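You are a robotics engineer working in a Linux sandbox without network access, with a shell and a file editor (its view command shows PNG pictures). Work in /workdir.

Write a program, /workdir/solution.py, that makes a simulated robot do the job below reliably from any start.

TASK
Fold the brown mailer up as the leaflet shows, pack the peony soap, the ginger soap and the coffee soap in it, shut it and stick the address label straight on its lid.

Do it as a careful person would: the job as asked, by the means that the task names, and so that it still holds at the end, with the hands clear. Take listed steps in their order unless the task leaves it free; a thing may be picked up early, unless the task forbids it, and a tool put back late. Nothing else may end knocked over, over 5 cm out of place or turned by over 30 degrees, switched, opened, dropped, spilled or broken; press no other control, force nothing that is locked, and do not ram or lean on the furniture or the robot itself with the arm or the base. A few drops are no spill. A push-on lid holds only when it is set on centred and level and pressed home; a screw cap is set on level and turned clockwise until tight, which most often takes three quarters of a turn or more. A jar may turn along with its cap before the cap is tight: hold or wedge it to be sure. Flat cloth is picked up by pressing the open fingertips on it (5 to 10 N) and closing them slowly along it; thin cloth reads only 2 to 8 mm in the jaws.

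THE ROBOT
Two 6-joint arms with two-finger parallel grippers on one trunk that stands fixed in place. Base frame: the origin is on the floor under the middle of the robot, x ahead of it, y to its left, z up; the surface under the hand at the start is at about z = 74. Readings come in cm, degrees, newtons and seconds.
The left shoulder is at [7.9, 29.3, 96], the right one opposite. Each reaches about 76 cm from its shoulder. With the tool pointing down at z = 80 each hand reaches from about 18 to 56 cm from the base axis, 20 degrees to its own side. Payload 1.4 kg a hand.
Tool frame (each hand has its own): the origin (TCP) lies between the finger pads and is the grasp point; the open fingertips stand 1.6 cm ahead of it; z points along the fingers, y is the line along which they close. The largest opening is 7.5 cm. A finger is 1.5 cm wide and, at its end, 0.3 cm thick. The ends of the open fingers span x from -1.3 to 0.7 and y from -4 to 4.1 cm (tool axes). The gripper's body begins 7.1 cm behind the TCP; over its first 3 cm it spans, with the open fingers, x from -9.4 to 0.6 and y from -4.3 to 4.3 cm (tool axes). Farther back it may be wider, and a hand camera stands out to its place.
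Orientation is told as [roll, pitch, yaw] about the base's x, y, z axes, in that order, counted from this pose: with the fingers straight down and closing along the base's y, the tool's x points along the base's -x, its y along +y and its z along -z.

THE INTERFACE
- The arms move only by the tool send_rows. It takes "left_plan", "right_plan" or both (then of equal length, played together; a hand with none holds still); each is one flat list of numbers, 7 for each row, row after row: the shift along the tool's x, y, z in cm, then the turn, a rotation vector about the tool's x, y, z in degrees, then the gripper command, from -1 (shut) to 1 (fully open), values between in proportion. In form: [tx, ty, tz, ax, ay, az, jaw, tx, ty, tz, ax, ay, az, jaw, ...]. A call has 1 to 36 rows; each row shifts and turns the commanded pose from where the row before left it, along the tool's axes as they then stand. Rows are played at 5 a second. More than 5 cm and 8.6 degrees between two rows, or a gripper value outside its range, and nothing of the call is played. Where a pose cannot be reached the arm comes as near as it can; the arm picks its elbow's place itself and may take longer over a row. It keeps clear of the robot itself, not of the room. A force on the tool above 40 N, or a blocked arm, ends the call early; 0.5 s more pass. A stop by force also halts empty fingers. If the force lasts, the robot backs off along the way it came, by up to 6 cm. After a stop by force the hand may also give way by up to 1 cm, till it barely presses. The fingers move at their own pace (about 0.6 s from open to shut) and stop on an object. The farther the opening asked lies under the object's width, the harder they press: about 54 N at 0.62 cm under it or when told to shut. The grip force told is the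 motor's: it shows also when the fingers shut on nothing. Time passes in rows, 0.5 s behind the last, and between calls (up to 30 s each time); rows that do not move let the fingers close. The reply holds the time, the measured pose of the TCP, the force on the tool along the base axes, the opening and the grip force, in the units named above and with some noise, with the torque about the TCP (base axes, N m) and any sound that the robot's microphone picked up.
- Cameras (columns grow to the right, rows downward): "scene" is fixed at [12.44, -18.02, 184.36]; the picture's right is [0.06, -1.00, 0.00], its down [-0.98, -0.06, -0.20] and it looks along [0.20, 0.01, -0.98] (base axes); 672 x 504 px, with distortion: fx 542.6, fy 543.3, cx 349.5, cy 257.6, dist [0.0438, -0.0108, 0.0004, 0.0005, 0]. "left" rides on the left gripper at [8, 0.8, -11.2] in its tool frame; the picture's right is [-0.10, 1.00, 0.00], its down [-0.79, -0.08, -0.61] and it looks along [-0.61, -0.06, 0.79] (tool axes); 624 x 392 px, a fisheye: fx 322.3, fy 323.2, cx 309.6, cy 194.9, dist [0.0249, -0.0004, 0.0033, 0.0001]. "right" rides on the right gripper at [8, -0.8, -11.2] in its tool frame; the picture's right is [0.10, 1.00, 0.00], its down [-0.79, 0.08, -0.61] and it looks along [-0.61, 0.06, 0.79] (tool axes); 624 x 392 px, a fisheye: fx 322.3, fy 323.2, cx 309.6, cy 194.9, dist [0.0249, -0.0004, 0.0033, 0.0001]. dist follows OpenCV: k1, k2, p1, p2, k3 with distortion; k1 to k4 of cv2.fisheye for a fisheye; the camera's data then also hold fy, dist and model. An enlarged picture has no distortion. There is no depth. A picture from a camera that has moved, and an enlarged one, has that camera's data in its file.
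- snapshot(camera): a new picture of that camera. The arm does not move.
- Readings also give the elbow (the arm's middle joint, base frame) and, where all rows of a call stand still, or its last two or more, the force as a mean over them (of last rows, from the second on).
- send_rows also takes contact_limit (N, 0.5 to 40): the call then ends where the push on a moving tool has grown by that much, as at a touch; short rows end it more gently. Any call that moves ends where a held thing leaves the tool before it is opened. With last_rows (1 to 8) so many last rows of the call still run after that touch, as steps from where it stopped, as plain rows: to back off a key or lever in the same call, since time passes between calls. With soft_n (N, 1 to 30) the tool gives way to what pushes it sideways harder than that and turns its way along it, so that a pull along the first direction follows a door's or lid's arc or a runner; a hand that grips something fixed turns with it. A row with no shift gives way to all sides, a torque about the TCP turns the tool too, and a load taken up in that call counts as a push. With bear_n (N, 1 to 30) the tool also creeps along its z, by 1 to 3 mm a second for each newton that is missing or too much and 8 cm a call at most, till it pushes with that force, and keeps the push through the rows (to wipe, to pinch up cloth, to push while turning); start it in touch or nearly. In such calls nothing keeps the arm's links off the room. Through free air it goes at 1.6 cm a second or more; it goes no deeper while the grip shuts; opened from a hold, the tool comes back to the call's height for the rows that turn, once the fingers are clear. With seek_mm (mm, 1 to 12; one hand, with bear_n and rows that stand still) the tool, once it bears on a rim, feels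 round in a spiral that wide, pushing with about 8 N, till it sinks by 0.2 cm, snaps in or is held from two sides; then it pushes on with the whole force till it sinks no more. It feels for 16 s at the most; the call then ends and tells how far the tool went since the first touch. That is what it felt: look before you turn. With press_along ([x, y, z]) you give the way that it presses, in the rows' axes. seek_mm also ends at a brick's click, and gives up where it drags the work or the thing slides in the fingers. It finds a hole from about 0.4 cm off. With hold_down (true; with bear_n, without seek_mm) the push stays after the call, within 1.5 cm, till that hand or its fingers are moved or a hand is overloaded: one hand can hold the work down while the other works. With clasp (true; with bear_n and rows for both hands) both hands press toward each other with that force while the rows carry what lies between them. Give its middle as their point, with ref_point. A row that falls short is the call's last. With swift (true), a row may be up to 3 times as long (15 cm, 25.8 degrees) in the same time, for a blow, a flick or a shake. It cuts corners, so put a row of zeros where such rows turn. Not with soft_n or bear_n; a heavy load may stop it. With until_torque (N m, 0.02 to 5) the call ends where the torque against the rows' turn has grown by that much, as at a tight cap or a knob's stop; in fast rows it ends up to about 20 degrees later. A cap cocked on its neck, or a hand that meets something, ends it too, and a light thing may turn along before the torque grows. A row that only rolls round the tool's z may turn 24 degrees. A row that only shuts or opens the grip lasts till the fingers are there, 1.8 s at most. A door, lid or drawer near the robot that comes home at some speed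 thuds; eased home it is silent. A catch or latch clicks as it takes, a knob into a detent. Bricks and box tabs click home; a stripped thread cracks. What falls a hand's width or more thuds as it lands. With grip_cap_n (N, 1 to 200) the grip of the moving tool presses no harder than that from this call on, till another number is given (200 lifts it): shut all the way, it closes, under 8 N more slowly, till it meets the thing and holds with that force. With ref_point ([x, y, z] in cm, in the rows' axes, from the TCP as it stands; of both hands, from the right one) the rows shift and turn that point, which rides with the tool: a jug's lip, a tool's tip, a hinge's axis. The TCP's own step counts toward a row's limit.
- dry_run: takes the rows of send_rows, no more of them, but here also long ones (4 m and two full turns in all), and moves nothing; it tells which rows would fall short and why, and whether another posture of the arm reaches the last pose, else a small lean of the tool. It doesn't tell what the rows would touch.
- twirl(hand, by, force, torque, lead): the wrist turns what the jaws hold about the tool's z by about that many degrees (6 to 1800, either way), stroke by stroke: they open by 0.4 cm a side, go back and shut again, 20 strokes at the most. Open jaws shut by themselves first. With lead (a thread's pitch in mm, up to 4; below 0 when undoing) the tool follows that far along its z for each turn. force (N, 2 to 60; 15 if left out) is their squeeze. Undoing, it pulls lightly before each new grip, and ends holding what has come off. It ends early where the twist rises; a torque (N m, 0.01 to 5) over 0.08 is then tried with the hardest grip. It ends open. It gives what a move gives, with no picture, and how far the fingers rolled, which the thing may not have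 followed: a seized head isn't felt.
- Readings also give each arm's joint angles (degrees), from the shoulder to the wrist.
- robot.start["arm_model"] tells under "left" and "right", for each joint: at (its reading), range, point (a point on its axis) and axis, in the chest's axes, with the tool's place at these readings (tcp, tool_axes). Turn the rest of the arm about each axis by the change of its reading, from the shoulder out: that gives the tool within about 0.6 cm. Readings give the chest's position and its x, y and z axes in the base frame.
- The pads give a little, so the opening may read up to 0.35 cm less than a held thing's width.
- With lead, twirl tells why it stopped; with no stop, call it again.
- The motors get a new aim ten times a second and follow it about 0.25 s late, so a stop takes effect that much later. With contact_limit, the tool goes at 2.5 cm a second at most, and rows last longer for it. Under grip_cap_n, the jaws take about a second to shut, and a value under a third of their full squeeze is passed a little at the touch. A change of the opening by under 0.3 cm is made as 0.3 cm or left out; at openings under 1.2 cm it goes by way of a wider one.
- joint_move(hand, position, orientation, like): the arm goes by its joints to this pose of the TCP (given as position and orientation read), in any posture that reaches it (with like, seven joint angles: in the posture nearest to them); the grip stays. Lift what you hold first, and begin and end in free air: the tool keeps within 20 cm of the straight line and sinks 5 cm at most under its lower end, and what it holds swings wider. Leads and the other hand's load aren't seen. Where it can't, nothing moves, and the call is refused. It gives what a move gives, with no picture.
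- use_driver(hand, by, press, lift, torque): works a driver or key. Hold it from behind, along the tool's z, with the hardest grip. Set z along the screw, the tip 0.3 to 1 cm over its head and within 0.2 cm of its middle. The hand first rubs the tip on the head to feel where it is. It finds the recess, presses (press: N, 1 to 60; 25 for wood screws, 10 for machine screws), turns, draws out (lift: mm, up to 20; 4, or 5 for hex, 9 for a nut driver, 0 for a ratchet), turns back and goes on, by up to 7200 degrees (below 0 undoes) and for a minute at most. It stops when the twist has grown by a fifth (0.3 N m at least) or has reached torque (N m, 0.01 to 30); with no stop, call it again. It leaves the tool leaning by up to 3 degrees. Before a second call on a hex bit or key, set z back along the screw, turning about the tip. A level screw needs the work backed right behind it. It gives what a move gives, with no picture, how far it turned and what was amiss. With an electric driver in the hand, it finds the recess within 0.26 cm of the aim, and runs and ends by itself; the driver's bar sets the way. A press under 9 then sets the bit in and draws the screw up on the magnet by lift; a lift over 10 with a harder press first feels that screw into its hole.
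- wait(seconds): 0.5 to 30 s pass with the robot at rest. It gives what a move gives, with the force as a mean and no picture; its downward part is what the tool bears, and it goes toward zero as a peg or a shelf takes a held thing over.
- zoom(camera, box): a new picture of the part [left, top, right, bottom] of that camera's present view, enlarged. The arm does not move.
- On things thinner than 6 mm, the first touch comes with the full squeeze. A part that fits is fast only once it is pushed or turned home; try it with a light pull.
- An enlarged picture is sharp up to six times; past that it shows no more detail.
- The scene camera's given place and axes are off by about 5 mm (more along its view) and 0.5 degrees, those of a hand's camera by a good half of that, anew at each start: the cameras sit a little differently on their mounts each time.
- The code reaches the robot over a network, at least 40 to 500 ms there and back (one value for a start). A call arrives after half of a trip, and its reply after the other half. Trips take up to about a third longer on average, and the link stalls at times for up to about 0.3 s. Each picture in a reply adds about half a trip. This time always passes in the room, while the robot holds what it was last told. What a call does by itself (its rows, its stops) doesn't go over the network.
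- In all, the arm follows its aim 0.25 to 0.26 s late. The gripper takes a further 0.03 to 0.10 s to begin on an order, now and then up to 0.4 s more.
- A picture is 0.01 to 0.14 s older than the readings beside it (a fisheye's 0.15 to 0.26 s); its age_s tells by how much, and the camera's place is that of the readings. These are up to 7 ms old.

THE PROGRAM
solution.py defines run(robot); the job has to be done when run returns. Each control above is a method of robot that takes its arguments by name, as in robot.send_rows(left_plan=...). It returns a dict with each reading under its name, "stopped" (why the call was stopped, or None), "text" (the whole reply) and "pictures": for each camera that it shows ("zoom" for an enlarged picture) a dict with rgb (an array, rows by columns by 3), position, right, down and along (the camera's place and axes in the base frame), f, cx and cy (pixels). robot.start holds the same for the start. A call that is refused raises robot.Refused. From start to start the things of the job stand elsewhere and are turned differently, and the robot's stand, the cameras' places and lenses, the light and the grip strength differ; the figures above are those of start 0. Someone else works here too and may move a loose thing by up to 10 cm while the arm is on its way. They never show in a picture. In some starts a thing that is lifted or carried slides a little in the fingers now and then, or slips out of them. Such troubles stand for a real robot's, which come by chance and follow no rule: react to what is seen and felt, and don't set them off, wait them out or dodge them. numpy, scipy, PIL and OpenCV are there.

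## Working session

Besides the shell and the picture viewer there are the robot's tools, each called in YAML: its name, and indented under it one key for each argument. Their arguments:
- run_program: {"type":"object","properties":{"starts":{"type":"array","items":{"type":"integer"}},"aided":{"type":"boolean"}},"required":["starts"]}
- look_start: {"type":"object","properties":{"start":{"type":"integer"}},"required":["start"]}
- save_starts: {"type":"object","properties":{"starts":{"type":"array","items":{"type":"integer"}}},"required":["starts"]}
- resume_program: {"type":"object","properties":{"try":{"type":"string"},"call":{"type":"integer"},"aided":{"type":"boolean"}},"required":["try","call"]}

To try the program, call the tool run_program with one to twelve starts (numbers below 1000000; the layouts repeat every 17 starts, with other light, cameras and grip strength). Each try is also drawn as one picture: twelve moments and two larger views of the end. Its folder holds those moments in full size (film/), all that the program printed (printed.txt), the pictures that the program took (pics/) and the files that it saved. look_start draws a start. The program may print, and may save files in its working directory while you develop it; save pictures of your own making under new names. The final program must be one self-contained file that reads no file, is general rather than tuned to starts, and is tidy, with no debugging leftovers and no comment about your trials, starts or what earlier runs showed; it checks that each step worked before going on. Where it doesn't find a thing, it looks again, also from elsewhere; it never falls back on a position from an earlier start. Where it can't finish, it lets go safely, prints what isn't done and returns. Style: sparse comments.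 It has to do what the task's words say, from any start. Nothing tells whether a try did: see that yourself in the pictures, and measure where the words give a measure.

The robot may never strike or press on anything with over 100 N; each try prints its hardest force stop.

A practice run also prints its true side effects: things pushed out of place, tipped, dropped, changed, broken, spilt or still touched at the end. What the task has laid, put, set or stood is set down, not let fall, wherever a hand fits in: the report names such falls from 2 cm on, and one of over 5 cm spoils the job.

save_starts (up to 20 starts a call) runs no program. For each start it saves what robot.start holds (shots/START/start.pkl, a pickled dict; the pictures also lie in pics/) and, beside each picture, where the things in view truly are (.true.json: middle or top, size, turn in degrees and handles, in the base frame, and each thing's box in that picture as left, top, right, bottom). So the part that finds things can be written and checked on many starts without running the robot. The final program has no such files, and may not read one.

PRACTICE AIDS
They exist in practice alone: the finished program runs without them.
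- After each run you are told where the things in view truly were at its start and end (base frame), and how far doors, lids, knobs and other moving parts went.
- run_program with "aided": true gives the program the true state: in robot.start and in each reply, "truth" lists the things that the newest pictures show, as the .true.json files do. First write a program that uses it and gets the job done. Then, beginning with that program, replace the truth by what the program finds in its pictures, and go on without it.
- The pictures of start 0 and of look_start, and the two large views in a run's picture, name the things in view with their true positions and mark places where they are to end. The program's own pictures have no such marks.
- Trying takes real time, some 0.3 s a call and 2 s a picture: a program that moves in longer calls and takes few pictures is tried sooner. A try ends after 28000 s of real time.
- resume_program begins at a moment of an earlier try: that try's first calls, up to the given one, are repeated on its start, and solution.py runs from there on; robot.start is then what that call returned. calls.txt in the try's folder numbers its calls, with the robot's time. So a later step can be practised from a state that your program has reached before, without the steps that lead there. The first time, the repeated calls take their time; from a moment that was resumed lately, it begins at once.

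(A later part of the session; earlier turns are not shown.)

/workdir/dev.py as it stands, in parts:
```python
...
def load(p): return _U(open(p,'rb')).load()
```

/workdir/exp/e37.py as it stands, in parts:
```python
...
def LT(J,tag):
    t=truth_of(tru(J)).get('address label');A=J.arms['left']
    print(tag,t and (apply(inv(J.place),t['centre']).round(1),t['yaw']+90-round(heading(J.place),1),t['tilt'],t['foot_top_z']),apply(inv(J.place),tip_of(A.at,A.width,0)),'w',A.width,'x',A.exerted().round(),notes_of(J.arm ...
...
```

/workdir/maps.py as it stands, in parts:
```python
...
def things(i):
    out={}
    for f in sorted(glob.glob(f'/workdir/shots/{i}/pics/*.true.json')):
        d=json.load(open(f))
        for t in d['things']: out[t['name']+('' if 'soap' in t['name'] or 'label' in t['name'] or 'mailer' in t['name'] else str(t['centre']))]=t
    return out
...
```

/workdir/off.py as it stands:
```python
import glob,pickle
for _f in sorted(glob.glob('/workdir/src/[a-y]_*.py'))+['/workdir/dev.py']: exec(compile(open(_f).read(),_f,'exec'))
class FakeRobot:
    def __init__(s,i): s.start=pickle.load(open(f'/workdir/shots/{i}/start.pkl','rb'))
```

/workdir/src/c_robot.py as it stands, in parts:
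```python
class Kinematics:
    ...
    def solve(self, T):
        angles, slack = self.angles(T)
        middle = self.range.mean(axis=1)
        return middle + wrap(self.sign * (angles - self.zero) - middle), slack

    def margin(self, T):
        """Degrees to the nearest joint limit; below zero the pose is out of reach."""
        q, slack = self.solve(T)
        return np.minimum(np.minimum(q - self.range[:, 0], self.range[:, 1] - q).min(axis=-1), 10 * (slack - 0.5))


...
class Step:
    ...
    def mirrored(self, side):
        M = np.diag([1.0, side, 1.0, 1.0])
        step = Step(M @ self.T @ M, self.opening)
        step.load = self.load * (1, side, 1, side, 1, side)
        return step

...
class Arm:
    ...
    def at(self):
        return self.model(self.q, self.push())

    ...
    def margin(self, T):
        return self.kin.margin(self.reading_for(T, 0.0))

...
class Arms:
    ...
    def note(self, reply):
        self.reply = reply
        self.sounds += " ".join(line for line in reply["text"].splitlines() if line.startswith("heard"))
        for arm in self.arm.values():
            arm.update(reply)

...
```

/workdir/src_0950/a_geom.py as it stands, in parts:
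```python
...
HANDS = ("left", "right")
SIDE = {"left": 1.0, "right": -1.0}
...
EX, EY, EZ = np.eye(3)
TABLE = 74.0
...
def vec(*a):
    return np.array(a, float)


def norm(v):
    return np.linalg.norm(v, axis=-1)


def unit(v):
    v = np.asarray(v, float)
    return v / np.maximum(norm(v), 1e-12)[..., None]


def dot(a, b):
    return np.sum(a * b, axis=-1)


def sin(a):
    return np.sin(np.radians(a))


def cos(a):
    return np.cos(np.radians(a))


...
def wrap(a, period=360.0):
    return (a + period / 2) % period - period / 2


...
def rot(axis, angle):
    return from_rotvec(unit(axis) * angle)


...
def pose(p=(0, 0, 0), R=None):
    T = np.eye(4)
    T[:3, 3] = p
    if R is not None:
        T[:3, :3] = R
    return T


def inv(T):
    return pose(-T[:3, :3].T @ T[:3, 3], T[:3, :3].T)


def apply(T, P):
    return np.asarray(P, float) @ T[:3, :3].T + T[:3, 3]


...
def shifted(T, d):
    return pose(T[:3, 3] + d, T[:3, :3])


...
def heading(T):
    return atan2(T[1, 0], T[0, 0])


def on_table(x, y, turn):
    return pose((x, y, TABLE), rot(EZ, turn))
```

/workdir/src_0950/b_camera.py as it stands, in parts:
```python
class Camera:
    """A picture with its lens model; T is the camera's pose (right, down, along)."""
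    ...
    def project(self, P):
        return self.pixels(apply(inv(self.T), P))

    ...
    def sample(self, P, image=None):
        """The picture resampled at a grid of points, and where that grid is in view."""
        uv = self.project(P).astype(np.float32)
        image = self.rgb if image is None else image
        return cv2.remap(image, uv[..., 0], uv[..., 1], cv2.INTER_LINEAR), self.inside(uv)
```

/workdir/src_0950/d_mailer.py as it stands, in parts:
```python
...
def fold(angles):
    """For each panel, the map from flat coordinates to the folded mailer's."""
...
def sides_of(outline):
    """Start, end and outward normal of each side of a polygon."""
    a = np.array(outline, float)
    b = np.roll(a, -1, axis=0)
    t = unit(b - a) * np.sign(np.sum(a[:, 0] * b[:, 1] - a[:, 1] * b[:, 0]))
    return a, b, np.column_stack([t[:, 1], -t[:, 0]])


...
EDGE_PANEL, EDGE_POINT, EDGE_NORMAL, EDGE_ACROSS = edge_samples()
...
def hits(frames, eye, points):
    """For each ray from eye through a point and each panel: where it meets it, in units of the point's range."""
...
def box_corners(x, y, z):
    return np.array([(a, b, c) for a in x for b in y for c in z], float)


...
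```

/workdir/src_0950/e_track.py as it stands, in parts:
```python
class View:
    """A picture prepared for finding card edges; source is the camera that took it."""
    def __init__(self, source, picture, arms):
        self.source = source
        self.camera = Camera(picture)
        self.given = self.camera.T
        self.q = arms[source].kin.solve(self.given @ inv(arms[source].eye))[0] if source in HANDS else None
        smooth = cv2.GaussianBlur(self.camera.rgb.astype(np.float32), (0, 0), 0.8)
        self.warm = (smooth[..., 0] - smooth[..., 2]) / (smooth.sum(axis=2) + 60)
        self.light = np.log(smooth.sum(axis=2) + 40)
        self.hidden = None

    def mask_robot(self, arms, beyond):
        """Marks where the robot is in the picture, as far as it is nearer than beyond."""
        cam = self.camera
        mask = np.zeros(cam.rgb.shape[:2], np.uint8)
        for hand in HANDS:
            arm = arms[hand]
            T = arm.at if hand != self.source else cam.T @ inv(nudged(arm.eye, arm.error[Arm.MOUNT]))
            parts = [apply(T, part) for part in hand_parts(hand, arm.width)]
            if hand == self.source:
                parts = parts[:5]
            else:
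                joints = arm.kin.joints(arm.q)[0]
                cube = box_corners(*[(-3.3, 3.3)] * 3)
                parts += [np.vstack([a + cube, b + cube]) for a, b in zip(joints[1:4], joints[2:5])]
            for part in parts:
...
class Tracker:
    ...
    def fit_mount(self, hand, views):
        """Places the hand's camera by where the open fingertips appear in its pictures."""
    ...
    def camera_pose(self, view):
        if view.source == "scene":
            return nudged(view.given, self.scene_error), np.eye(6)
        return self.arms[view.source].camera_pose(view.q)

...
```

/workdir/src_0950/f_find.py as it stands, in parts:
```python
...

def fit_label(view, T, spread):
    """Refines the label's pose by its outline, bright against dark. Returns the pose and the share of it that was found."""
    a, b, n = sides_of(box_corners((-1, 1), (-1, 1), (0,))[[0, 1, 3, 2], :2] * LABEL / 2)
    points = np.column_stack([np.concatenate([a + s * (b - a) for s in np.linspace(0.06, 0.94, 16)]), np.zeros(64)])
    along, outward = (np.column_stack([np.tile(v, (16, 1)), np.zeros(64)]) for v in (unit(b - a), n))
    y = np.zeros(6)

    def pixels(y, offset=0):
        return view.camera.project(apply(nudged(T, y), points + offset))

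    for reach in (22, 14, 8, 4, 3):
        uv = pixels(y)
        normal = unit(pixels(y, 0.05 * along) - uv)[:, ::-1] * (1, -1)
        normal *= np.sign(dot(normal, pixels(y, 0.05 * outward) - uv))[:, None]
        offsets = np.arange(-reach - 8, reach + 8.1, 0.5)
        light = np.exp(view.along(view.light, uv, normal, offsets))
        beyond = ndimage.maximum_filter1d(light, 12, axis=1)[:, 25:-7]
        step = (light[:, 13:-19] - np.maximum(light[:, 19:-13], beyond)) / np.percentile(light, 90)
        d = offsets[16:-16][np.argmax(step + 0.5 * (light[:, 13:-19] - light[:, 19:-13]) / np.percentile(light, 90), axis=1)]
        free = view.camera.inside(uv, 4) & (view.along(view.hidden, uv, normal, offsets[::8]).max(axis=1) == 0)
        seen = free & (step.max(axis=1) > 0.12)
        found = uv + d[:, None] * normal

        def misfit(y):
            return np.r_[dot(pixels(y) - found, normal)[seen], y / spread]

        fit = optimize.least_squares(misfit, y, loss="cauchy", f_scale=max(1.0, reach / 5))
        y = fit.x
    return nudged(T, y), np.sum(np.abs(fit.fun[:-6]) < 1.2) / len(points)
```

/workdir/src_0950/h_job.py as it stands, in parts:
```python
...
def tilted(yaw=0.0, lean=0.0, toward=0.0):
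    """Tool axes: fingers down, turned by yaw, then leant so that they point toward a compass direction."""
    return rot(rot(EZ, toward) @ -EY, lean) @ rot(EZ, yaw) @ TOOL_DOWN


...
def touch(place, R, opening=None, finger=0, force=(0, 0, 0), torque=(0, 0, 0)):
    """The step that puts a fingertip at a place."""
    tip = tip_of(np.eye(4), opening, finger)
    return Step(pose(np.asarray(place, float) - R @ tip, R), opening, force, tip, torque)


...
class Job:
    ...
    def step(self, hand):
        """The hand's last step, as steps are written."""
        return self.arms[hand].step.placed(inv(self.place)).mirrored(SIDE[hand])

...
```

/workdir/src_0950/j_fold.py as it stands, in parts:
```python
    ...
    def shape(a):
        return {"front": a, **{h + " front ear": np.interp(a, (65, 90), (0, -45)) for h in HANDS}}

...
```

```bash
cd /workdir && cat > sv.py <<'E'
exec(open('/workdir/maps.py').read().split("if __name__")[0])
def survey_views(i):
    d=pickle.load(open(f'/workdir/runs/073_start{i}/survey.pkl','rb'))
    class R: start=d['start']
    J=Job(R);V=[]
    for k in range(3):
        for h in HANDS:
            rep,aim=d[k,h];J.arms[h].aim=aim
        for h in HANDS:
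            rep,aim=d[k,h];J.arms.note(rep);v=View(h,rep['pictures'][h],J.arms);V.append(v)
            if 'prepare' in dir(J.track): J.track.prepare(v)
            else: v.mask_robot(J.arms,45)
    return J,V
E
cat > /tmp/c.py <<'E'
exec(open('/workdir/sv.py').read())
G=np.dstack([*np.meshgrid(np.arange(90,10,-.5),np.arange(65,-60,-.5),indexing='ij'),np.full((160,250),74.)])
rows=[]
for i in range(9):
    J,V=survey_views(i);T=things(i);ims=[]
    m=T['brown mailer'];B=on_table(*m['centre'][:2],m['yaw']+90);out=[]
    for v in V:
        rgb,ok=v.camera.sample(G);ok&=v.camera.sample(G,v.hidden)[0]==0;ims.append(rgb*ok[...,None])
        w=v.camera.sample(G,v.warm)[0][ok];l=v.camera.sample(G,v.light)[0][ok]
        c=w[w>.14];b=w[w<-.02]
        out.append('%.2f %.2f'%(np.median(c) if len(c) else 0,np.median(b) if len(b) else 0))
    print(i,' | '.join(out))
    if i in(0,3,4,7,8): rows.append(np.hstack(ims))
cv2.imwrite('pics/top.png',np.vstack(rows)[...,::-1])
E
python3 /tmp/c.py
```

```text
Traceback (most recent call last):
  File "/tmp/c.py", line 5, in <module>
    J,V=survey_views(i);T=things(i);ims=[]
        ~~~~~~~~~~~~^^^
  File "<string>", line 10, in survey_views
  File "/workdir/src/c_robot.py", line 250, in note
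    arm.update(reply)
    ~~~~~~~~~~^^^^^^^
  File "/workdir/src/c_robot.py", line 168, in update
    self.read = read_pose(reply, self.name)
                ~~~~~~~~~^^^^^^^^^^^^^^^^^^
  File "/workdir/src/c_robot.py", line 69, in read_pose
    R = Rotation.from_euler("xyz", reply[hand + "_orientation"], degrees=True).as_matrix()
                                   ~~~~~^^^^^^^^^^^^^^^^^^^^^^^
KeyError: 'left_orientation'
```

View /workdir/pics/top.png

```text
The path /workdir/pics/top.png does not exist. Please provide a valid path.
```

```bash
cd /workdir && cat > sv.py <<'E'
exec(open('/workdir/maps.py').read().split("if __name__")[0])
def survey_views(i):
    d=pickle.load(open(f'/workdir/runs/073_start{i}/survey.pkl','rb'))
    class R: start=d['start']
    J=Job(R);V=[]
    for k in range(3):
        for h in HANDS:
            rep,aim=d[k,h];a=J.arms[h];a.aim=aim;a.read=Camera(rep['pictures'][h]).T@inv(a.eye);a.q=a.kin.solve(a.read)[0]
        for h in HANDS:
            rep,aim=d[k,h];v=View(h,rep['pictures'][h],J.arms);V.append(v)
            if v.hidden is None: v.mask_robot(J.arms,45)
    return J,V
E
python3 /tmp/c.py
```

```text
0 0.19 -0.06 | 0.19 -0.06 | 0.19 -0.06 | 0.19 -0.06 | 0.16 -0.06 | 0.19 -0.06
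1 0.19 -0.05 | 0.19 -0.05 | 0.18 -0.06 | 0.19 -0.04 | 0.18 -0.05 | 0.27 -0.05
2 0.22 -0.02 | 0.20 -0.03 | 0.22 -0.02 | 0.20 -0.03 | 0.21 -0.02 | 0.20 -0.04
3 0.20 -0.03 | 0.20 -0.03 | 0.20 -0.03 | 0.20 -0.03 | 0.20 -0.03 | 0.19 -0.03
4 0.20 -0.06 | 0.20 -0.05 | 0.19 -0.06 | 0.20 -0.05 | 0.19 -0.06 | 0.26 -0.06
5 0.22 -0.02 | 0.20 -0.03 | 0.22 -0.02 | 0.20 -0.03 | 0.22 -0.02 | 0.16 -0.03
6 0.20 -0.04 | 0.20 -0.04 | 0.20 -0.04 | 0.20 -0.04 | 0.19 -0.04 | 0.20 -0.03
7 0.20 -0.06 | 0.19 -0.06 | 0.20 -0.06 | 0.19 -0.06 | 0.20 -0.06 | 0.28 -0.06
8 0.20 -0.03 | 0.19 -0.04 | 0.20 -0.03 | 0.19 -0.03 | 0.20 -0.03 | 0.23 -0.04
```

View /workdir/pics/top.png

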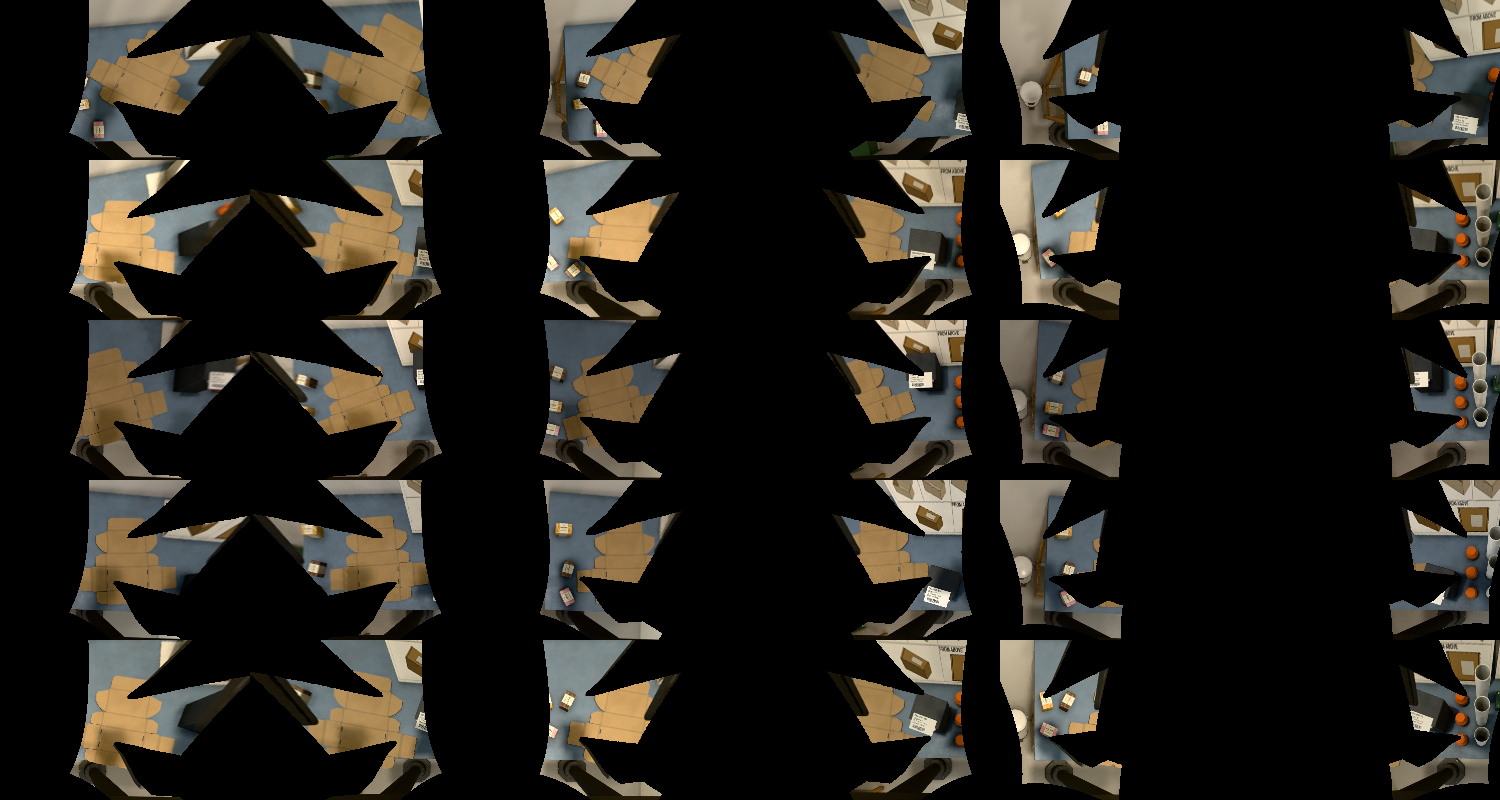

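```bash
cd /workdir && cat > /tmp/cov.py <<'E'
exec(open('/workdir/sv.py').read())
G=np.dstack([*np.meshgrid(np.arange(82,14,-1.),np.arange(58,-58,-1.),indexing='ij'),np.full((68,116),75.)])
J,V=survey_views(0)
def cover(step):
    out=0;ms=[]
    for h,v in zip(HANDS,V):
        T=step.mirrored(SIDE[h]).T;a=J.arms[h];ms.append(a.kin.margin(T))
        v.camera.T=T@a.eye;_,ok=v.camera.sample(G);ok&=v.camera.sample(G,v.hidden)[0]==0
        ok&=unit(v.camera.T[:3,3]-G)[...,2]>.42
        out=out+ok*1
    return out,min(ms)
C=[]
for x in (30,36,42,48):
  for y in (16,24,32,40):
    for z in (94,99):
      for yaw in (0,-30,-60,-90):
        for lean,to in ((0,0),(12,0),(25,0),(37,0),(25,30),(25,-30)):
            c,m=cover(touch((x,y,z),tilted(yaw,lean,to),7.5))
            if m>10: C.append(((x,y,z,yaw,lean,to),c,m))
W=((G[...,0]<76)&(G[...,0]>18)&(G[...,1]<54)&(G[...,1]>-50))*1.
val=lambda c:(W*np.minimum(c,3)**.4).sum()
S=[C[0]]*3
for it in range(4):
    for k in range(3):
        rest=sum(s[1] for j,s in enumerate(S) if j!=k)
        S[k]=max(C,key=lambda c:val(rest+c[1]))
tot=sum(s[1] for s in S);print([(s[0],round(s[2])) for s in S],[(W*(tot>=k)).sum()/W.sum() for k in(1,2,3)])
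cv2.imwrite('pics/cov.png',cv2.resize(np.uint8(np.hstack([s[1]*100 for s in S]+[np.minimum(tot,4)*60])),None,fx=3,fy=3,interpolation=0))
E
python3 /tmp/cov.py
```

```text
[((30, 16, 99, -30, 12, 0), 16), ((30, 16, 99, -30, 12, 0), 16), ((30, 16, 99, -30, 12, 0), 16)] [np.float64(0.9936978368250724), np.float64(0.9936978368250724), np.float64(0.9936978368250724)]
```

View /workdir/pics/cov.png

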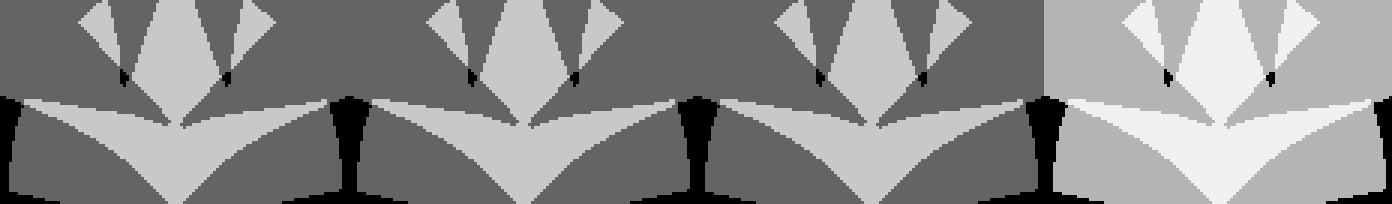

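```bash
cd /workdir && python3 - <<'E'
s=open('src/e_track.py').read()
s=s.replace('''        self.light = np.log(smooth.sum(axis=2) + 40)
        self.hidden = None

    def mask_robot(self, arms, beyond):
        """Marks where the robot is in the picture, as far as it is nearer than beyond."""
''','''        self.light = np.log(smooth.sum(axis=2) + 40)
        self.camera.T = arms[source].camera_pose(self.q)[0] if source in HANDS else self.given
        self.mask_robot(arms, 45 if source in HANDS else 200)
        clear = self.hidden == 0
        cool = np.percentile(self.warm[clear], 8)
        table = clear & (self.warm < cool + 0.02) & (self.light > np.percentile(self.light[clear], 12))
        self.foreign = np.maximum((self.warm - cool - 0.02) / 0.08, (self.light - np.percentile(self.light[table], 80) - 0.2) / 0.4)

    def values(self, image, points):
        """An image's values at points in the room; NaN where they are out of view."""
        uv = self.camera.project(points)
        u, v = np.moveaxis(np.int32(np.clip(uv + 0.5, 0, self.camera.size - 1)), -1, 0)
        return np.where(self.camera.inside(uv) & (self.hidden[v, u] == 0), image[v, u].T, np.nan).T

    def mask_robot(self, arms, beyond):
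        """Marks where the robot is in the picture, as far as it is nearer than beyond."""
''').replace("return np.where(self.camera.inside(uv) & (self.hidden[v, u] == 0), image[v, u].T, np.nan).T","return np.where(self.camera.inside(uv) & (self.hidden[v, u] == 0), image[v, u], np.nan)")
open('src/e_track.py','w').write(s)
s=open('src/a_geom.py').read()
s=s.replace('''def on_table(x, y, turn):
    return pose((x, y, TABLE), rot(EZ, turn))
''','''def on_table(x, y, turn):
    """The frame of one place on the table, or of many."""
    T = np.zeros(np.shape(x) + (4, 4)) + pose(TABLE * EZ)
    T[..., 0, 0] = T[..., 1, 1] = cos(turn)
    T[..., 1, 0], T[..., 0, 1], T[..., 0, 3], T[..., 1, 3] = sin(turn), -sin(turn), x, y
    return T


def spot_of(T):
    return vec(T[0, 3], T[1, 3], heading(T))


def spots(*ranges):
    """All combinations of the values in some ranges, each given as (first, last, step)."""
    axes = [np.arange(first, last + 1e-6, step) for first, last, step in ranges]
    return np.stack(np.meshgrid(*axes, indexing="ij"), -1).reshape(-1, len(ranges))


def spots_round(spot, far, step, turn, turn_step):
    return spot + spots((-far, far, step), (-far, far, step), (-turn, turn, turn_step))


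def laid_at(where, points):
    """Points of a thing, for each of many spots (x, y, turn) that it may lie at."""
    T = on_table(*np.moveaxis(where, -1, 0))
    return np.asarray(points, float) @ np.swapaxes(T[..., :3, :3], -1, -2) + T[..., None, :3, 3]
''')
open('src/a_geom.py','w').write(s)
E
cat > /tmp/f_head.py <<'E'


SOAP = vec(7.6, 4.6, 2.0)
LABEL, LABEL_Z = vec(6.0, 9.0), 7.6
FEEDER = box_corners((-0.9, 11.4), (-6.0, 6.0), (0, LABEL_Z))


def shares(view, image, where, *groups):
    """For each spot and each group of a thing's points, the sum of an image's values there over the group's size."""
    cuts = np.cumsum([len(group) for group in groups])[:-1]
    out = []
    for part in np.array_split(where, len(where) // 2000 + 1):
        values = np.nan_to_num(view.values(image, laid_at(part, np.vstack(groups))))
        out.append([v.mean(axis=1) for v in np.split(values, cuts, axis=1)])
    return np.hstack(out)


def signed(image):
    return np.clip(2 * image - 1, -1, 1)


def border(size, offset, z, count=5):
    """Points along the four sides of a rectangle, offset outward."""
    a, b, n = sides_of(box_corners((-1, 1), (-1, 1), (0,))[[0, 1, 3, 2], :2] * size[:2] / 2)
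    points = a[:, None] + (b - a)[:, None] * (np.arange(count)[:, None] + 0.5) / count + offset * n[:, None]
    return np.dstack([points, np.full((4, count), z)])


def mailer_scores(views, place, angles, where):
    """How well the pictures show card inside the mailer's outline and none outside, for each spot."""
    frames = np.array(list(fold(angles).values()))
    F = frames[EDGE_PANEL]
    inner, outer = (dot(F[:, :3, :3], (EDGE_POINT + x * EDGE_NORMAL)[:, None]) + F[:, :3, 3] for x in (-1.3, 1.5))
    score = 0
    for view in views:
        eye = apply(inv(place), view.camera.T[:3, 3])
        rim = np.flatnonzero(np.isinf(hits(frames, eye, outer).min(axis=1)))[::3]
        if len(rim):
            card = signed(np.minimum(view.warm - 0.09, 0.45 - view.warm) / 0.08)
            inside, outside = shares(view, card, where, inner[rim], outer[rim])
            score = score + (inside - outside) / 2
    return score


def find_blank(views):
    """Where the flat blank lies, and how well the pictures bear that out."""
    where = spots((24, 62, 2.5), (-20, 32, 2.5), (-180, 174, 6))
    for far, step, turn in ((2, 1, 6), (1, 0.5, 2), (0, 1, 0)):
        scores = mailer_scores(views, on_table(40, 0, 0), {}, where)
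        where = spots_round(where[np.argmax(scores)], far, step, turn, 2 * step)
    return where[0], scores.max()


def soap_scores(view, where):
    top = box_corners((-3.1, -1.6, 0, 1.6, 3.1), (-1.6, 0, 1.6), (SOAP[2],))
    inside, *sides = shares(view, signed(view.foreign), where, top, *border(SOAP, 1.8, SOAP[2] / 2))
    return np.minimum(inside, 0.3 * inside - 0.7 * np.mean(np.sort(sides, axis=0)[:3], axis=0))


def fit_soap(view, spot):
    """Refines a soap's spot by its silhouette. Returns the spot and how well it fits."""
    image = signed(view.foreign)
    for far, turn in ((1.5, 15), (0.6, 6), (0.24, 2.4)):
        eye = apply(inv(on_table(*spot)), view.camera.T[:3, 3])
        corners = box_corners(*[(-x / 2, x / 2) for x in SOAP[:2]], (0, SOAP[2]))
        shadow = eye + (corners - eye) * eye[2] / (eye[2] - corners[:, 2:])
        a, b, n = sides_of(cv2.convexHull(np.float32(shadow[:, :2]))[:, 0])
        points = [(p + s * (q - p), m) for p, q, m in zip(a, b, n) for s in np.arange(0.3, norm(q - p), 0.6) / norm(q - p)]
        points, normals = np.pad(np.swapaxes(points, 0, 1), ((0, 0), (0, 0), (0, 1)))
        where = spots_round(spot, far, far / 3, turn, turn / 3)
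        groups = [np.vstack([points + s * x * normals for x in (0.15, 0.15 + far / 2)]) for s in (-1, 1)]
        inside, outside = shares(view, image, where, *groups)
        spot = where[np.argmax(inside - outside)]
    return spot, np.max(inside - outside) / 2


def soap_colour(view, spot):
    """The colour of a soap's ends against that of its paper band."""
    ends, band = (laid_at(spot, box_corners(x, (-1.6, -0.8, 0, 0.8, 1.6), (SOAP[2],)))
                  for x in ((-3.3, -2.8, 2.8, 3.3), (-1.4, -0.7, 0, 0.7, 1.4)))
    rgb = np.moveaxis(view.camera.rgb, -1, 0) + 10.0
    return np.log([np.nanmedian(view.values(c, ends)) / np.nanpercentile(view.values(c, band), 70) for c in rgb])


def soaps_in(view, where):
    """The soaps that a picture shows: spot, fit and colour of each."""
    scores, found = soap_scores(view, where), []
    while scores.max() > 0.45 and len(found) < 6:
        spot = where[np.argmax(scores)]
        scores[norm(where[:, :2] - spot[:2]) < 4] = 0
        spot, fit = fit_soap(view, spot)
        found.append((spot, fit, soap_colour(view, spot)))
    return found


def find_label(view, where):
    """The likeliest spot of the label: white, with the dark feeder behind it."""
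    high = np.percentile(view.light[view.hidden == 0], 97)
    image = signed((view.light - high + 1.0) / 0.7)
    behind = box_corners((5, 7, 9), (-3.5, 0, 3.5), (LABEL_Z,))
    inside, outside = border(LABEL * (1, 1), -0.9, LABEL_Z), border(LABEL, 1.3, LABEL_Z)
    for step in (0.5, 0.25, 0):
        parts = shares(view, image, where, *inside, *outside, behind)
        scores = np.minimum(np.sort(parts[:4] - parts[4:8], axis=0)[:2].mean(axis=0) / 2, -parts[8])
        best = where[np.argmax(scores)]
        where = spots_round(best, 2 * step, step or 1, 16 * step, 8 * step or 1)
    return best, scores.max()
E
python3 - <<'E'
s=open('/workdir/src/f_find.py').read()
open('/workdir/src/f_find.py','w').write(open('/tmp/f_head.py').read()+'\n\n'+s[s.index('def fit_label'):])
E
cat > /tmp/f1.py <<'E'
exec(open('/workdir/sv.py').read())
for i in range(9):
    J,V=survey_views(i);T=things(i);t0=_time.time()
    m=T['brown mailer'];true=vec(*m['centre'][:2],wrap(m['yaw']+90))
    spot,sc=find_blank(V[:4]);t1=_time.time()
    J.track.place=on_table(*spot)
    for h in HANDS: J.track.fit_mount(h,[v for v in V if v.source==h])
    f=J.track.fit(V)
    print(i,'blank',spot-true,'%.2f'%sc,'fit',spot_of(J.place)-true,np.sum(list(f.values()),0),'%.1fs'%(t1-t0))
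    l=T['address label'];tl=vec(*l['centre'][:2],l['yaw']+90)
    out=[]
    for v in V[1::2]:
        s,sc=find_label(v,spots((22,64,1.5),(-54,-8,1.5),(-60,60,10)));L,fr=fit_label(v,shifted(on_table(*s),LABEL_Z*EZ),vec(2,2,.5,1.5,1.5,8));out.append(f'{sc:.2f} {fr:.2f} {(spot_of(L)-tl).round(1)}')
    print('   label',*out,'%.1fs'%(_time.time()-t1));t1=_time.time()
    for k,v in enumerate(V[::2]):
        out=[]
        for s,fit,c in soaps_in(v,spots((18,76,1.2),(-10,56,1.2),(0,165,15))):
            n=min((n for n in T if 'soap' in n),key=lambda n:norm(T[n]['centre'][:2]-s[:2]));d=s-(*T[n]['centre'][:2],T[n]['yaw']);d[2]=wrap(d[2],180)
            out.append(f"{n[0] if norm(d[:2])<3 else '?'}{d.round(1)} {fit:.2f} {c.round(1)}")
        print('   ',k,re.sub(r'\s+',' ',' | '.join(out)))
E
python3 /tmp/f1.py 2>&1 | grep -v Warn
```

```text
  return np.log([np.nanmedian(view.values(c, ends)) / np.nanpercentile(view.values(c, band), 70) for c in rgb])
  return _nanquantile_unchecked(
0 blank [ 0.5 -0.4  2. ] 1.24 fit [-1.06  0.39 -1.03] [701 832] 1.7s
   label 0.15 0.22 [-2.8 20.6 14. ] 0.17 0.00 [  4.9  12.1 -28. ] 0.74 0.95 [-1.2  0.9 -0.7] 1.2s
    0 p[-0.6 0.4 -0.2] 0.88 [-0.1 -0.4 -0.3] | ?[ 5.6 -8.1 -13.4] 0.40 [-0. -0. -0.] | ?[ 3.2 -12.7 -43.4] 0.33 [ 0. 0. -0.] | ?[ 15.4 -27. -76.4] 0.35 [-0. -0. -0.] | ?[ -9.6 -5.6 -84.4] 0.21 [ 0. 0. -0.1] | g[-0.6 0.1 1.8] 0.50 [-0.1 -0.4 -0.8]
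    1 c[-0.6 -0.2 -0.6] 0.70 [-0.9 -1.1 -1.3] | p[-0.7 0.1 -1. ] 0.54 [-0.1 -0.4 -0.2] | ?[ 7. -10.9 -73.4] 0.15 [-0. -0. -0.2] | g[-0.6 0.2 0.2] 0.47 [-0.2 -0.4 -1.2] | ?[ 1.4 -2.9 -57.6] 0.18 [0. 0. 0.] | ?[ 3.4 -12.9 -45.6] 0.23 [-0. -0. -0.]
    2 c[-0.5 -0.1 2.6] 0.57 [-0.9 -1.1 -1.2] | p[-2. 1.5 88.2] 0.33 [-0. -0.3 -0.1] | c[ 1.5 -2.3 -52.4] 0.16 [ 0. 0. -0.1] | ?[ -9.3 8.3 -22.6] 0.14 [0.1 0.1 0.2] | ?[ 6.1 12.6 42.2] 0.15 [-0. 0.1 0.5] | ?[ 6.9 11.5 54.6] 0.08 [-0.3 -0.3 -0.4]
1 blank [-0.6 -1.4 -4. ] 0.99 fit [-0.55 -0.06  1.46] [690 837] 1.7s
   label 0.17 0.25 [-17.9  11.2  26.1] 0.65 1.00 [0.1 0.5 1.5] 0.65 0.98 [0.1 0.4 1.1] 1.4s
    0 ?[ -3.1 -12.3 28.4] 0.23 [-0. -0. -0.] | ?[ -3.5 -17.1 -37.6] 0.34 [-0. -0. -0.] | ?[ 3.9 -30.4 23.8] 0.20 [-0. -0. 0.] | ?[-8.6 -9.4 58.2] 0.15 [0.5 0.6 0.6] | ?[ 5.8 -19.9 -58.4] 0.28 [-0. 0. -0.] | p[-1.1 -0.7 2.8] 0.37 [-0. -0.2 -0. ]
    1 p[-0.9 -0.8 2. ] 0.83 [-0. -0.3 -0.1] | c[-1.2 0.2 1.6] 0.67 [-0.8 -0.9 -1.1] | g[-1. -0.6 2. ] 0.61 [-0.1 -0.4 -1.1] | ?[ 9.6 -8. -9.4] 0.14 [-0. -0. -0.] | ?[-1.8 14.6 31.6] 0.24 [-0.1 -0.1 -0.1] | ?[ 5.9 15.8 3.4] 0.12 [-0. -0. -0.]
    2 ?[ 7.3 -6.7 60.4] 0.41 [ 0. -0. -0.] | p[-0.9 -0.8 0.4] 0.57 [-0.1 -0.3 -0.2] | c[-1.1 0. -2.2] 0.36 [-0.6 -0.9 -1.1] | ?[ -1.3 -11. 1.8] 0.07 [0. 0. 0.]
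2 blank [-2.   1.7  1. ] 1.36 fit [-0.22  0.32 -1.08] [641 752] 1.8s
   label 0.48 0.78 [-0.5  0.5 -0.3] 0.25 0.44 [-0.4  0.4  0.1] 0.36 0.42 [  4.7 -23.5 -47.8] 1.3s
    0 ?[ -9. -36.8 34.4] 0.24 [-0.1 -0.1 -0.2] | ?[ 22.7 -49.1 -76.4] 0.21 [-0.2 -0.2 -0.1] | ?[ 1. -21.4 -34.2] 0.38 [-0. -0.1 -0.1] | ?[ 1.2 -40.1 6.2] 0.27 [-0. -0. -0.] | ?[ 16.3 -29.1 -10.6] 0.37 [-0. -0. -0.] | ?[ -5.4 -26.3 48.8] 0.19 [-0.5 -0.6 -0.9]
    1 ?[ 14. -48.9 -72.8] 0.20 [0.6 0.6 0.7] | ?[ 1.8 -16.7 43.4] 0.15 [-0.1 -0.1 -0.1] | ?[ 1.2 -9.9 75.2] 0.35 [-0.1 -0.1 -0.1] | ?[ 11.4 -14.9 60.4] 0.25 [-0. -0. -0.] | ?[ -5.5 -13.5 55. ] 0.20 [0.1 0.1 0.1] | ?[ 0.9 -40.9 -85.8] 0.27 [-0.1 -0.1 -0. ]
    2 g[ 0.1 0.2 -0.2] 0.68 [-0.1 -0.2 -0.6] | c[ 0. 0. -0.4] 0.85 [-0.8 -1. -1.2] | p[ 0.3 0.3 -1.6] 0.51 [-0. -0.2 -0.1] | ?[ 2.8 -15.7 -18.4] 0.23 [-0.1 -0.1 -0.1] | ?[ 17.3 -25.7 -12.8] 0.34 [-0.5 -0.4 -0.4] | ?[ -5.6 -8.9 -15.4] 0.23 [-0. -0. 0.]
3 blank [ 0.7 -0.2  2. ] 1.13 fit [-0.27  0.38 -0.72] [573 697] 1.8s
   label 0.20 0.48 [-0.5  0.6 -0.3] 0.33 0.61 [-0.5  0.6 -0.3] 0.41 0.27 [  9.2 -22.3  60.2] 1.3s
    0 ?[ -2.6 -20.2 -37.6] 0.22 [-0. -0. -0.] | ?[ 21.1 -37.6 89.6] 0.22 [-0. -0. 0.] | ?[-6.8 -1.8 17.4] 0.14 [-0.2 -0.1 -0. ] | ?[ -0.8 -9.1 -55. ] 0.35 [-0.1 -0.1 -0.1] | ?[ 4.4 -29.4 48. ] 0.35 [-0. -0. -0.]
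    1 g[-0.1 -0.1 -1.2] 0.68 [-0. -0.2 -0.7] | c[-0. 0.1 0.6] 0.71 [-0.6 -0.8 -1. ] | p[-0. -0.1 -2. ] 0.48 [ 0. -0.1 -0. ] | ?[ 7.5 -1.8 -57.6] 0.32 [0.1 0.1 0.2] | ?[12. -1.7 32.4] 0.21 [-0. -0. -0.] | ?[ -1.2 -20. 1.6] 0.25 [-0. -0. -0.]
    2 ?[12. -1.5 41.6] 0.41 [-0. -0. -0.] | p[ 0.2 0.3 -3.4] 0.47 [-0.1 -0.4 -0.3] | ?[ 0.8 -20.9 -58. ] 0.18 [0. 0. 0.] | g[-0.6 0.2 12.6] 0.27 [-0. -0.1 -0.3]
4 blank [-0.6 -0.6  0. ] 1.66 fit [-0.75 -0.    0.86] [775 867] 1.8s
   label 0.22 0.59 [ 16.4  12.5 -70.6] 0.81 0.83 [-0.5  0.3  0.7] 0.30 0.48 [-0.4 -3.5  2.4] 1.3s
    0 ?[ 16.8 -49.2 61.4] 0.21 [-0.1 -0.1 -0.1] | ?[-10.2 -46.4 23.4] 0.23 [-0.1 -0.1 -0. ] | ?[ 7.2 -24.3 31.6] 0.32 [0. 0. 0.]
    1 c[-1.1 -0.1 0.8] 0.68 [-0.9 -1.1 -1.4] | ?[ -6.8 -11. -58.4] 0.23 [-0. -0. -0.] | g[-0.9 -0.4 -0.6] 0.56 [-0.2 -0.4 -0.9] | p[-0.9 -0.4 -0.2] 0.52 [-0. -0.2 -0.1] | ?[ 2.8 -10.1 47.6] 0.17 [-0. -0. 0.] | ?[ 8.5 -49.6 15.4] 0.12 [-0. -0.1 -0.1]
    2 g[-0.8 -0.3 4. ] 0.63 [-0. -0.2 -0.8] | p[-0.9 -0.4 1.4] 0.69 [-0.2 -0.4 -0.3] | c[-1. 0. 1.6] 0.53 [-0.8 -1.1 -1.3] | ?[ -6.4 -11.1 -54. ] 0.26 [-0. -0. -0.] | ?[ 4.7 -15.2 36.6] 0.35 [ 0. 0. -0.] | ?[ 1.3 -16.1 17.8] 0.31 [-0. 0. 0.]
5 blank [ 0.6 -0.1 -2. ] 1.76 fit [-0.7  -0.21  0.01] [717 793] 2.0s
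   label 0.52 0.97 [-0.5  0.1  0.7] 0.38 0.34 [ -2.8  -2.2 -80.9] 0.30 0.17 [  3.2 -22.1 -10.5] 1.4s
    0 ?[ 5.8 -48.8 53.4] 0.21 [0. 0. 0.] | ?[ -7.4 -40.1 -54.4] 0.23 [-0. -0. 0.] | ?[ 18.2 -48.9 56.4] 0.22 [0.1 0.1 0.1] | ?[ -3.2 -17. -25.4] 0.28 [-0. -0. -0.] | ?[ 4.8 -25.7 63.6] 0.22 [-0. -0. 0.]
    1 c[-0.7 -0.4 -1. ] 0.76 [-0.8 -1. -1.3] | ?[ -3. -16.6 -31.6] 0.26 [-0. -0. -0.] | ?[ 3.7 -45.1 -63.8] 0.16 [-0.3 -0.3 -0.3] | ?[ -4.7 -11.9 81.2] 0.42 [-0. -0. -0.] | ?[-11. -15.8 50.6] 0.34 [-0.1 -0.1 -0. ] | ?[ 9.1 -46.5 32.2] 0.10 [0.2 0.1 0.1]
    2 c[-0.7 -0.4 -1. ] 0.82 [-0.8 -1.1 -1.3] | g[-0.8 -0.6 1.4] 0.67 [-0.2 -0.4 -0.9] | p[-0.8 -0.6 -0.8] 0.67 [-0. -0.2 -0.1] | ?[ -2.5 -17.4 -73.6] 0.13 [-0. -0. -0.] | ?[ -5. -12. 84.6] 0.39 [-0. 0. 0.1] | ?[ -0.4 -18.6 17.4] 0.27 [ 0. -0. -0.]
6 blank [0.4 0.2 1. ] 1.38 fit [-0.6   0.21 -0.35] [646 746] 1.8s
   label 0.15 0.12 [ -9.8  16.8 -43.4] 0.63 0.97 [-0.7  0.6 -0.3] 0.61 0.75 [-0.6  0.6 -0.4] 1.3s
    0 ?[ -0.1 -10.9 4.4] 0.33 [0.1 0.1 0.1] | ?[ 5.2 -17.2 -15.6] 0.28 [-0. -0. -0.] | ?[-9. 0.3 84.4] 0.18 [-0.2 -0.2 -0.2] | ?[ -1.8 -16.6 17.6] 0.29 [-0. -0. -0.] | ?[ 12.5 -25.6 53.8] 0.34 [-0. 0. 0.]
    1 g[-0.3 -0.3 -0.8] 0.78 [-0.1 -0.3 -0.8] | p[-0.4 0.1 -1. ] 0.62 [-0.1 -0.4 -0.2] | c[-0.4 -0.2 -1.2] 0.77 [-0.8 -1.1 -1.3] | ?[ -8.6 -3.9 -33.6] 0.41 [-0.1 -0.1 -0.1] | ?[ -9.2 16.1 -80.4] 0.26 [0. 0. 0.1] | c[-1.9 -0.8 0.8] 0.35 [-0.3 -0.3 -0.2]
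    2 g[-0.2 -0.2 -0.2] 0.81 [-0.1 -0.3 -0.9] | c[ -0.4 0.7 -31.4] 0.23 [-0.8 -0.9 -1.1] | ?[ -8.8 -3.9 -34. ] 0.39 [-0. -0. -0.] | ?[-2.9 -1.4 0.4] 0.27 [0.2 0.2 0.3] | ?[ 2. -12. -32.4] 0.24 [nan nan nan]
7 blank [-0.1  0.1 -2. ] 1.90 fit [-0.38 -0.01  0.27] [771 851] 1.8s
   label 0.19 0.34 [ -0.7  15.8 -73.6] 0.70 0.95 [-0.3  0.4  0.4] 0.29 0.30 [ -1.9  -9.5 -69.4] 1.3s
    0 ?[ -6.5 -19. -83.6] 0.22 [-0. -0. -0.] | ?[ -1.5 -18.7 55.4] 0.29 [0. 0. 0.1] | ?[ 14.4 -39.9 7.8] 0.14 [-0. -0. 0.1] | ?[ -9.4 -13.6 -54.6] 0.15 [0.5 0.6 0.8] | ?[ 2.8 -25.9 4. ] 0.40 [-0. -0. -0.] | ?[ -1.3 -24.9 68.6] 0.31 [-0.1 -0.1 -0.2]
    1 p[-0.3 -0.4 0.8] 0.96 [-0.2 -0.5 -0.3] | c[-0.3 -0.3 -0.8] 0.93 [-0.8 -1. -1.3] | g[-0.5 -0.2 -0.4] 0.71 [-0.1 -0.3 -0.8] | ?[-4.3 -7.7 19. ] 0.44 [-0. -0. -0.1] | ?[ -6.5 -18.9 -84. ] 0.24 [-0. -0. -0.] | ?[ 4.2 -9.4 61.6] 0.41 [-0.3 -0.3 -0.4]
    2 p[-0.4 -0.6 0.4] 0.70 [-0.1 -0.4 -0.3] | g[-0.8 -0.3 6.6] 0.35 [-0.1 -0.3 -0.8] | c[-0.4 -0.4 -1.6] 0.51 [-0.9 -1.1 -1.4] | ?[ -6.3 -19.1 -69.4] 0.23 [-1.6 -1.4 -1.2] | ?[ -1.5 -22. 68.6] 0.30 [-0. -0. -0.] | ?[-10.7 -0.5 -37. ] 0.16 [0.2 0.3 0.3]
8 blank [ 1.1  0.3 -1. ] 1.35 fit [-0.94  0.14 -0.45] [606 704] 1.5s
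   label 0.16 0.28 [-18.   14.9 -30. ] 0.49 0.91 [-0.9  0.3 -0.6] 0.31 0.17 [-13.2 -20.9  64.1] 1.2s
    0 ?[ -0.5 -15.7 23.4] 0.24 [-0. -0. 0.] | ?[ -4. -38.2 13.6] 0.21 [0. 0. 0.] | ?[ 7.1 -24.6 -73.4] 0.42 [0. 0. 0.] | ?[-18.6 -13.9 -88.6] 0.25 [0.1 0.1 0.1]
    1 c[-1.1 -0.2 0. ] 0.74 [-0.6 -0.9 -1.1] | ?[ -1. -12.6 -75. ] 0.47 [0. 0. 0.1] | ?[ -5.5 -13.3 11. ] 0.39 [-0. -0. -0.1] | ?[ 2.7 -14. 65.6] 0.18 [0. 0. 0.] | ?[-18.5 0.4 -82.8] 0.28 [0.1 0.1 0.1] | ?[ 0.2 -14.3 18.8] 0.46 [0.1 0.1 0.1]
    2 c[-1. -0.1 0.8] 0.72 [-0.7 -0.9 -1.1] | p[-0.9 -0.2 -0.2] 0.78 [-0.1 -0.3 -0.2] | g[-0.9 -0.2 0.2] 0.67 [-0. -0.2 -0.6] | ?[ 0.1 -14.1 20.8] 0.46 [-0. -0. -0.] | ?[ -0. -15.5 20.2] 0.19 [ 0. -0. -0.] | ?[-10.7 -12.4 1.4] 0.16 [-0. -0. -0.]
```

```bash
cd /workdir && python3 - <<'E'
s=open('src/e_track.py').read()
a=s.index("        clear = self.hidden == 0");b=s.index("    def values(self")
s=s[:a]+'''        clear = self.hidden == 0
        red = np.log((smooth[..., 0] + 15) / (smooth[..., 2] + 15))
        red -= np.percentile(red[clear], 10)
        self.glare = self.light - np.percentile(self.light[clear & (red < 0.06)], 70)
        self.foreign = np.maximum(red - 0.06, 0.4 * (self.glare - 0.3)) / 0.28

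'''+s[b:]
open('src/e_track.py','w').write(s)
E
cat > /tmp/f2.py <<'E'
exec(open('/workdir/sv.py').read())
ims=[]
for i,k in ((0,2),(1,4),(2,4),(3,2),(4,2),(8,4)):
    J,V=survey_views(i);v=V[k]
    cream=np.minimum(v.glare/0.7,(0.2-v.warm)/0.08)
    ims.append(np.hstack([v.camera.rgb[:260,60:560],np.uint8(np.dstack([np.clip(v.foreign,0,1),np.clip(cream,0,1),v.hidden*.5])*255)[:260,60:560]]))
cv2.imwrite('pics/f.png',np.vstack([np.hstack(ims[j:j+2]) for j in(0,2,4)])[...,::-1])
E
python3 /tmp/f2.py
```

```text
(no output)
```

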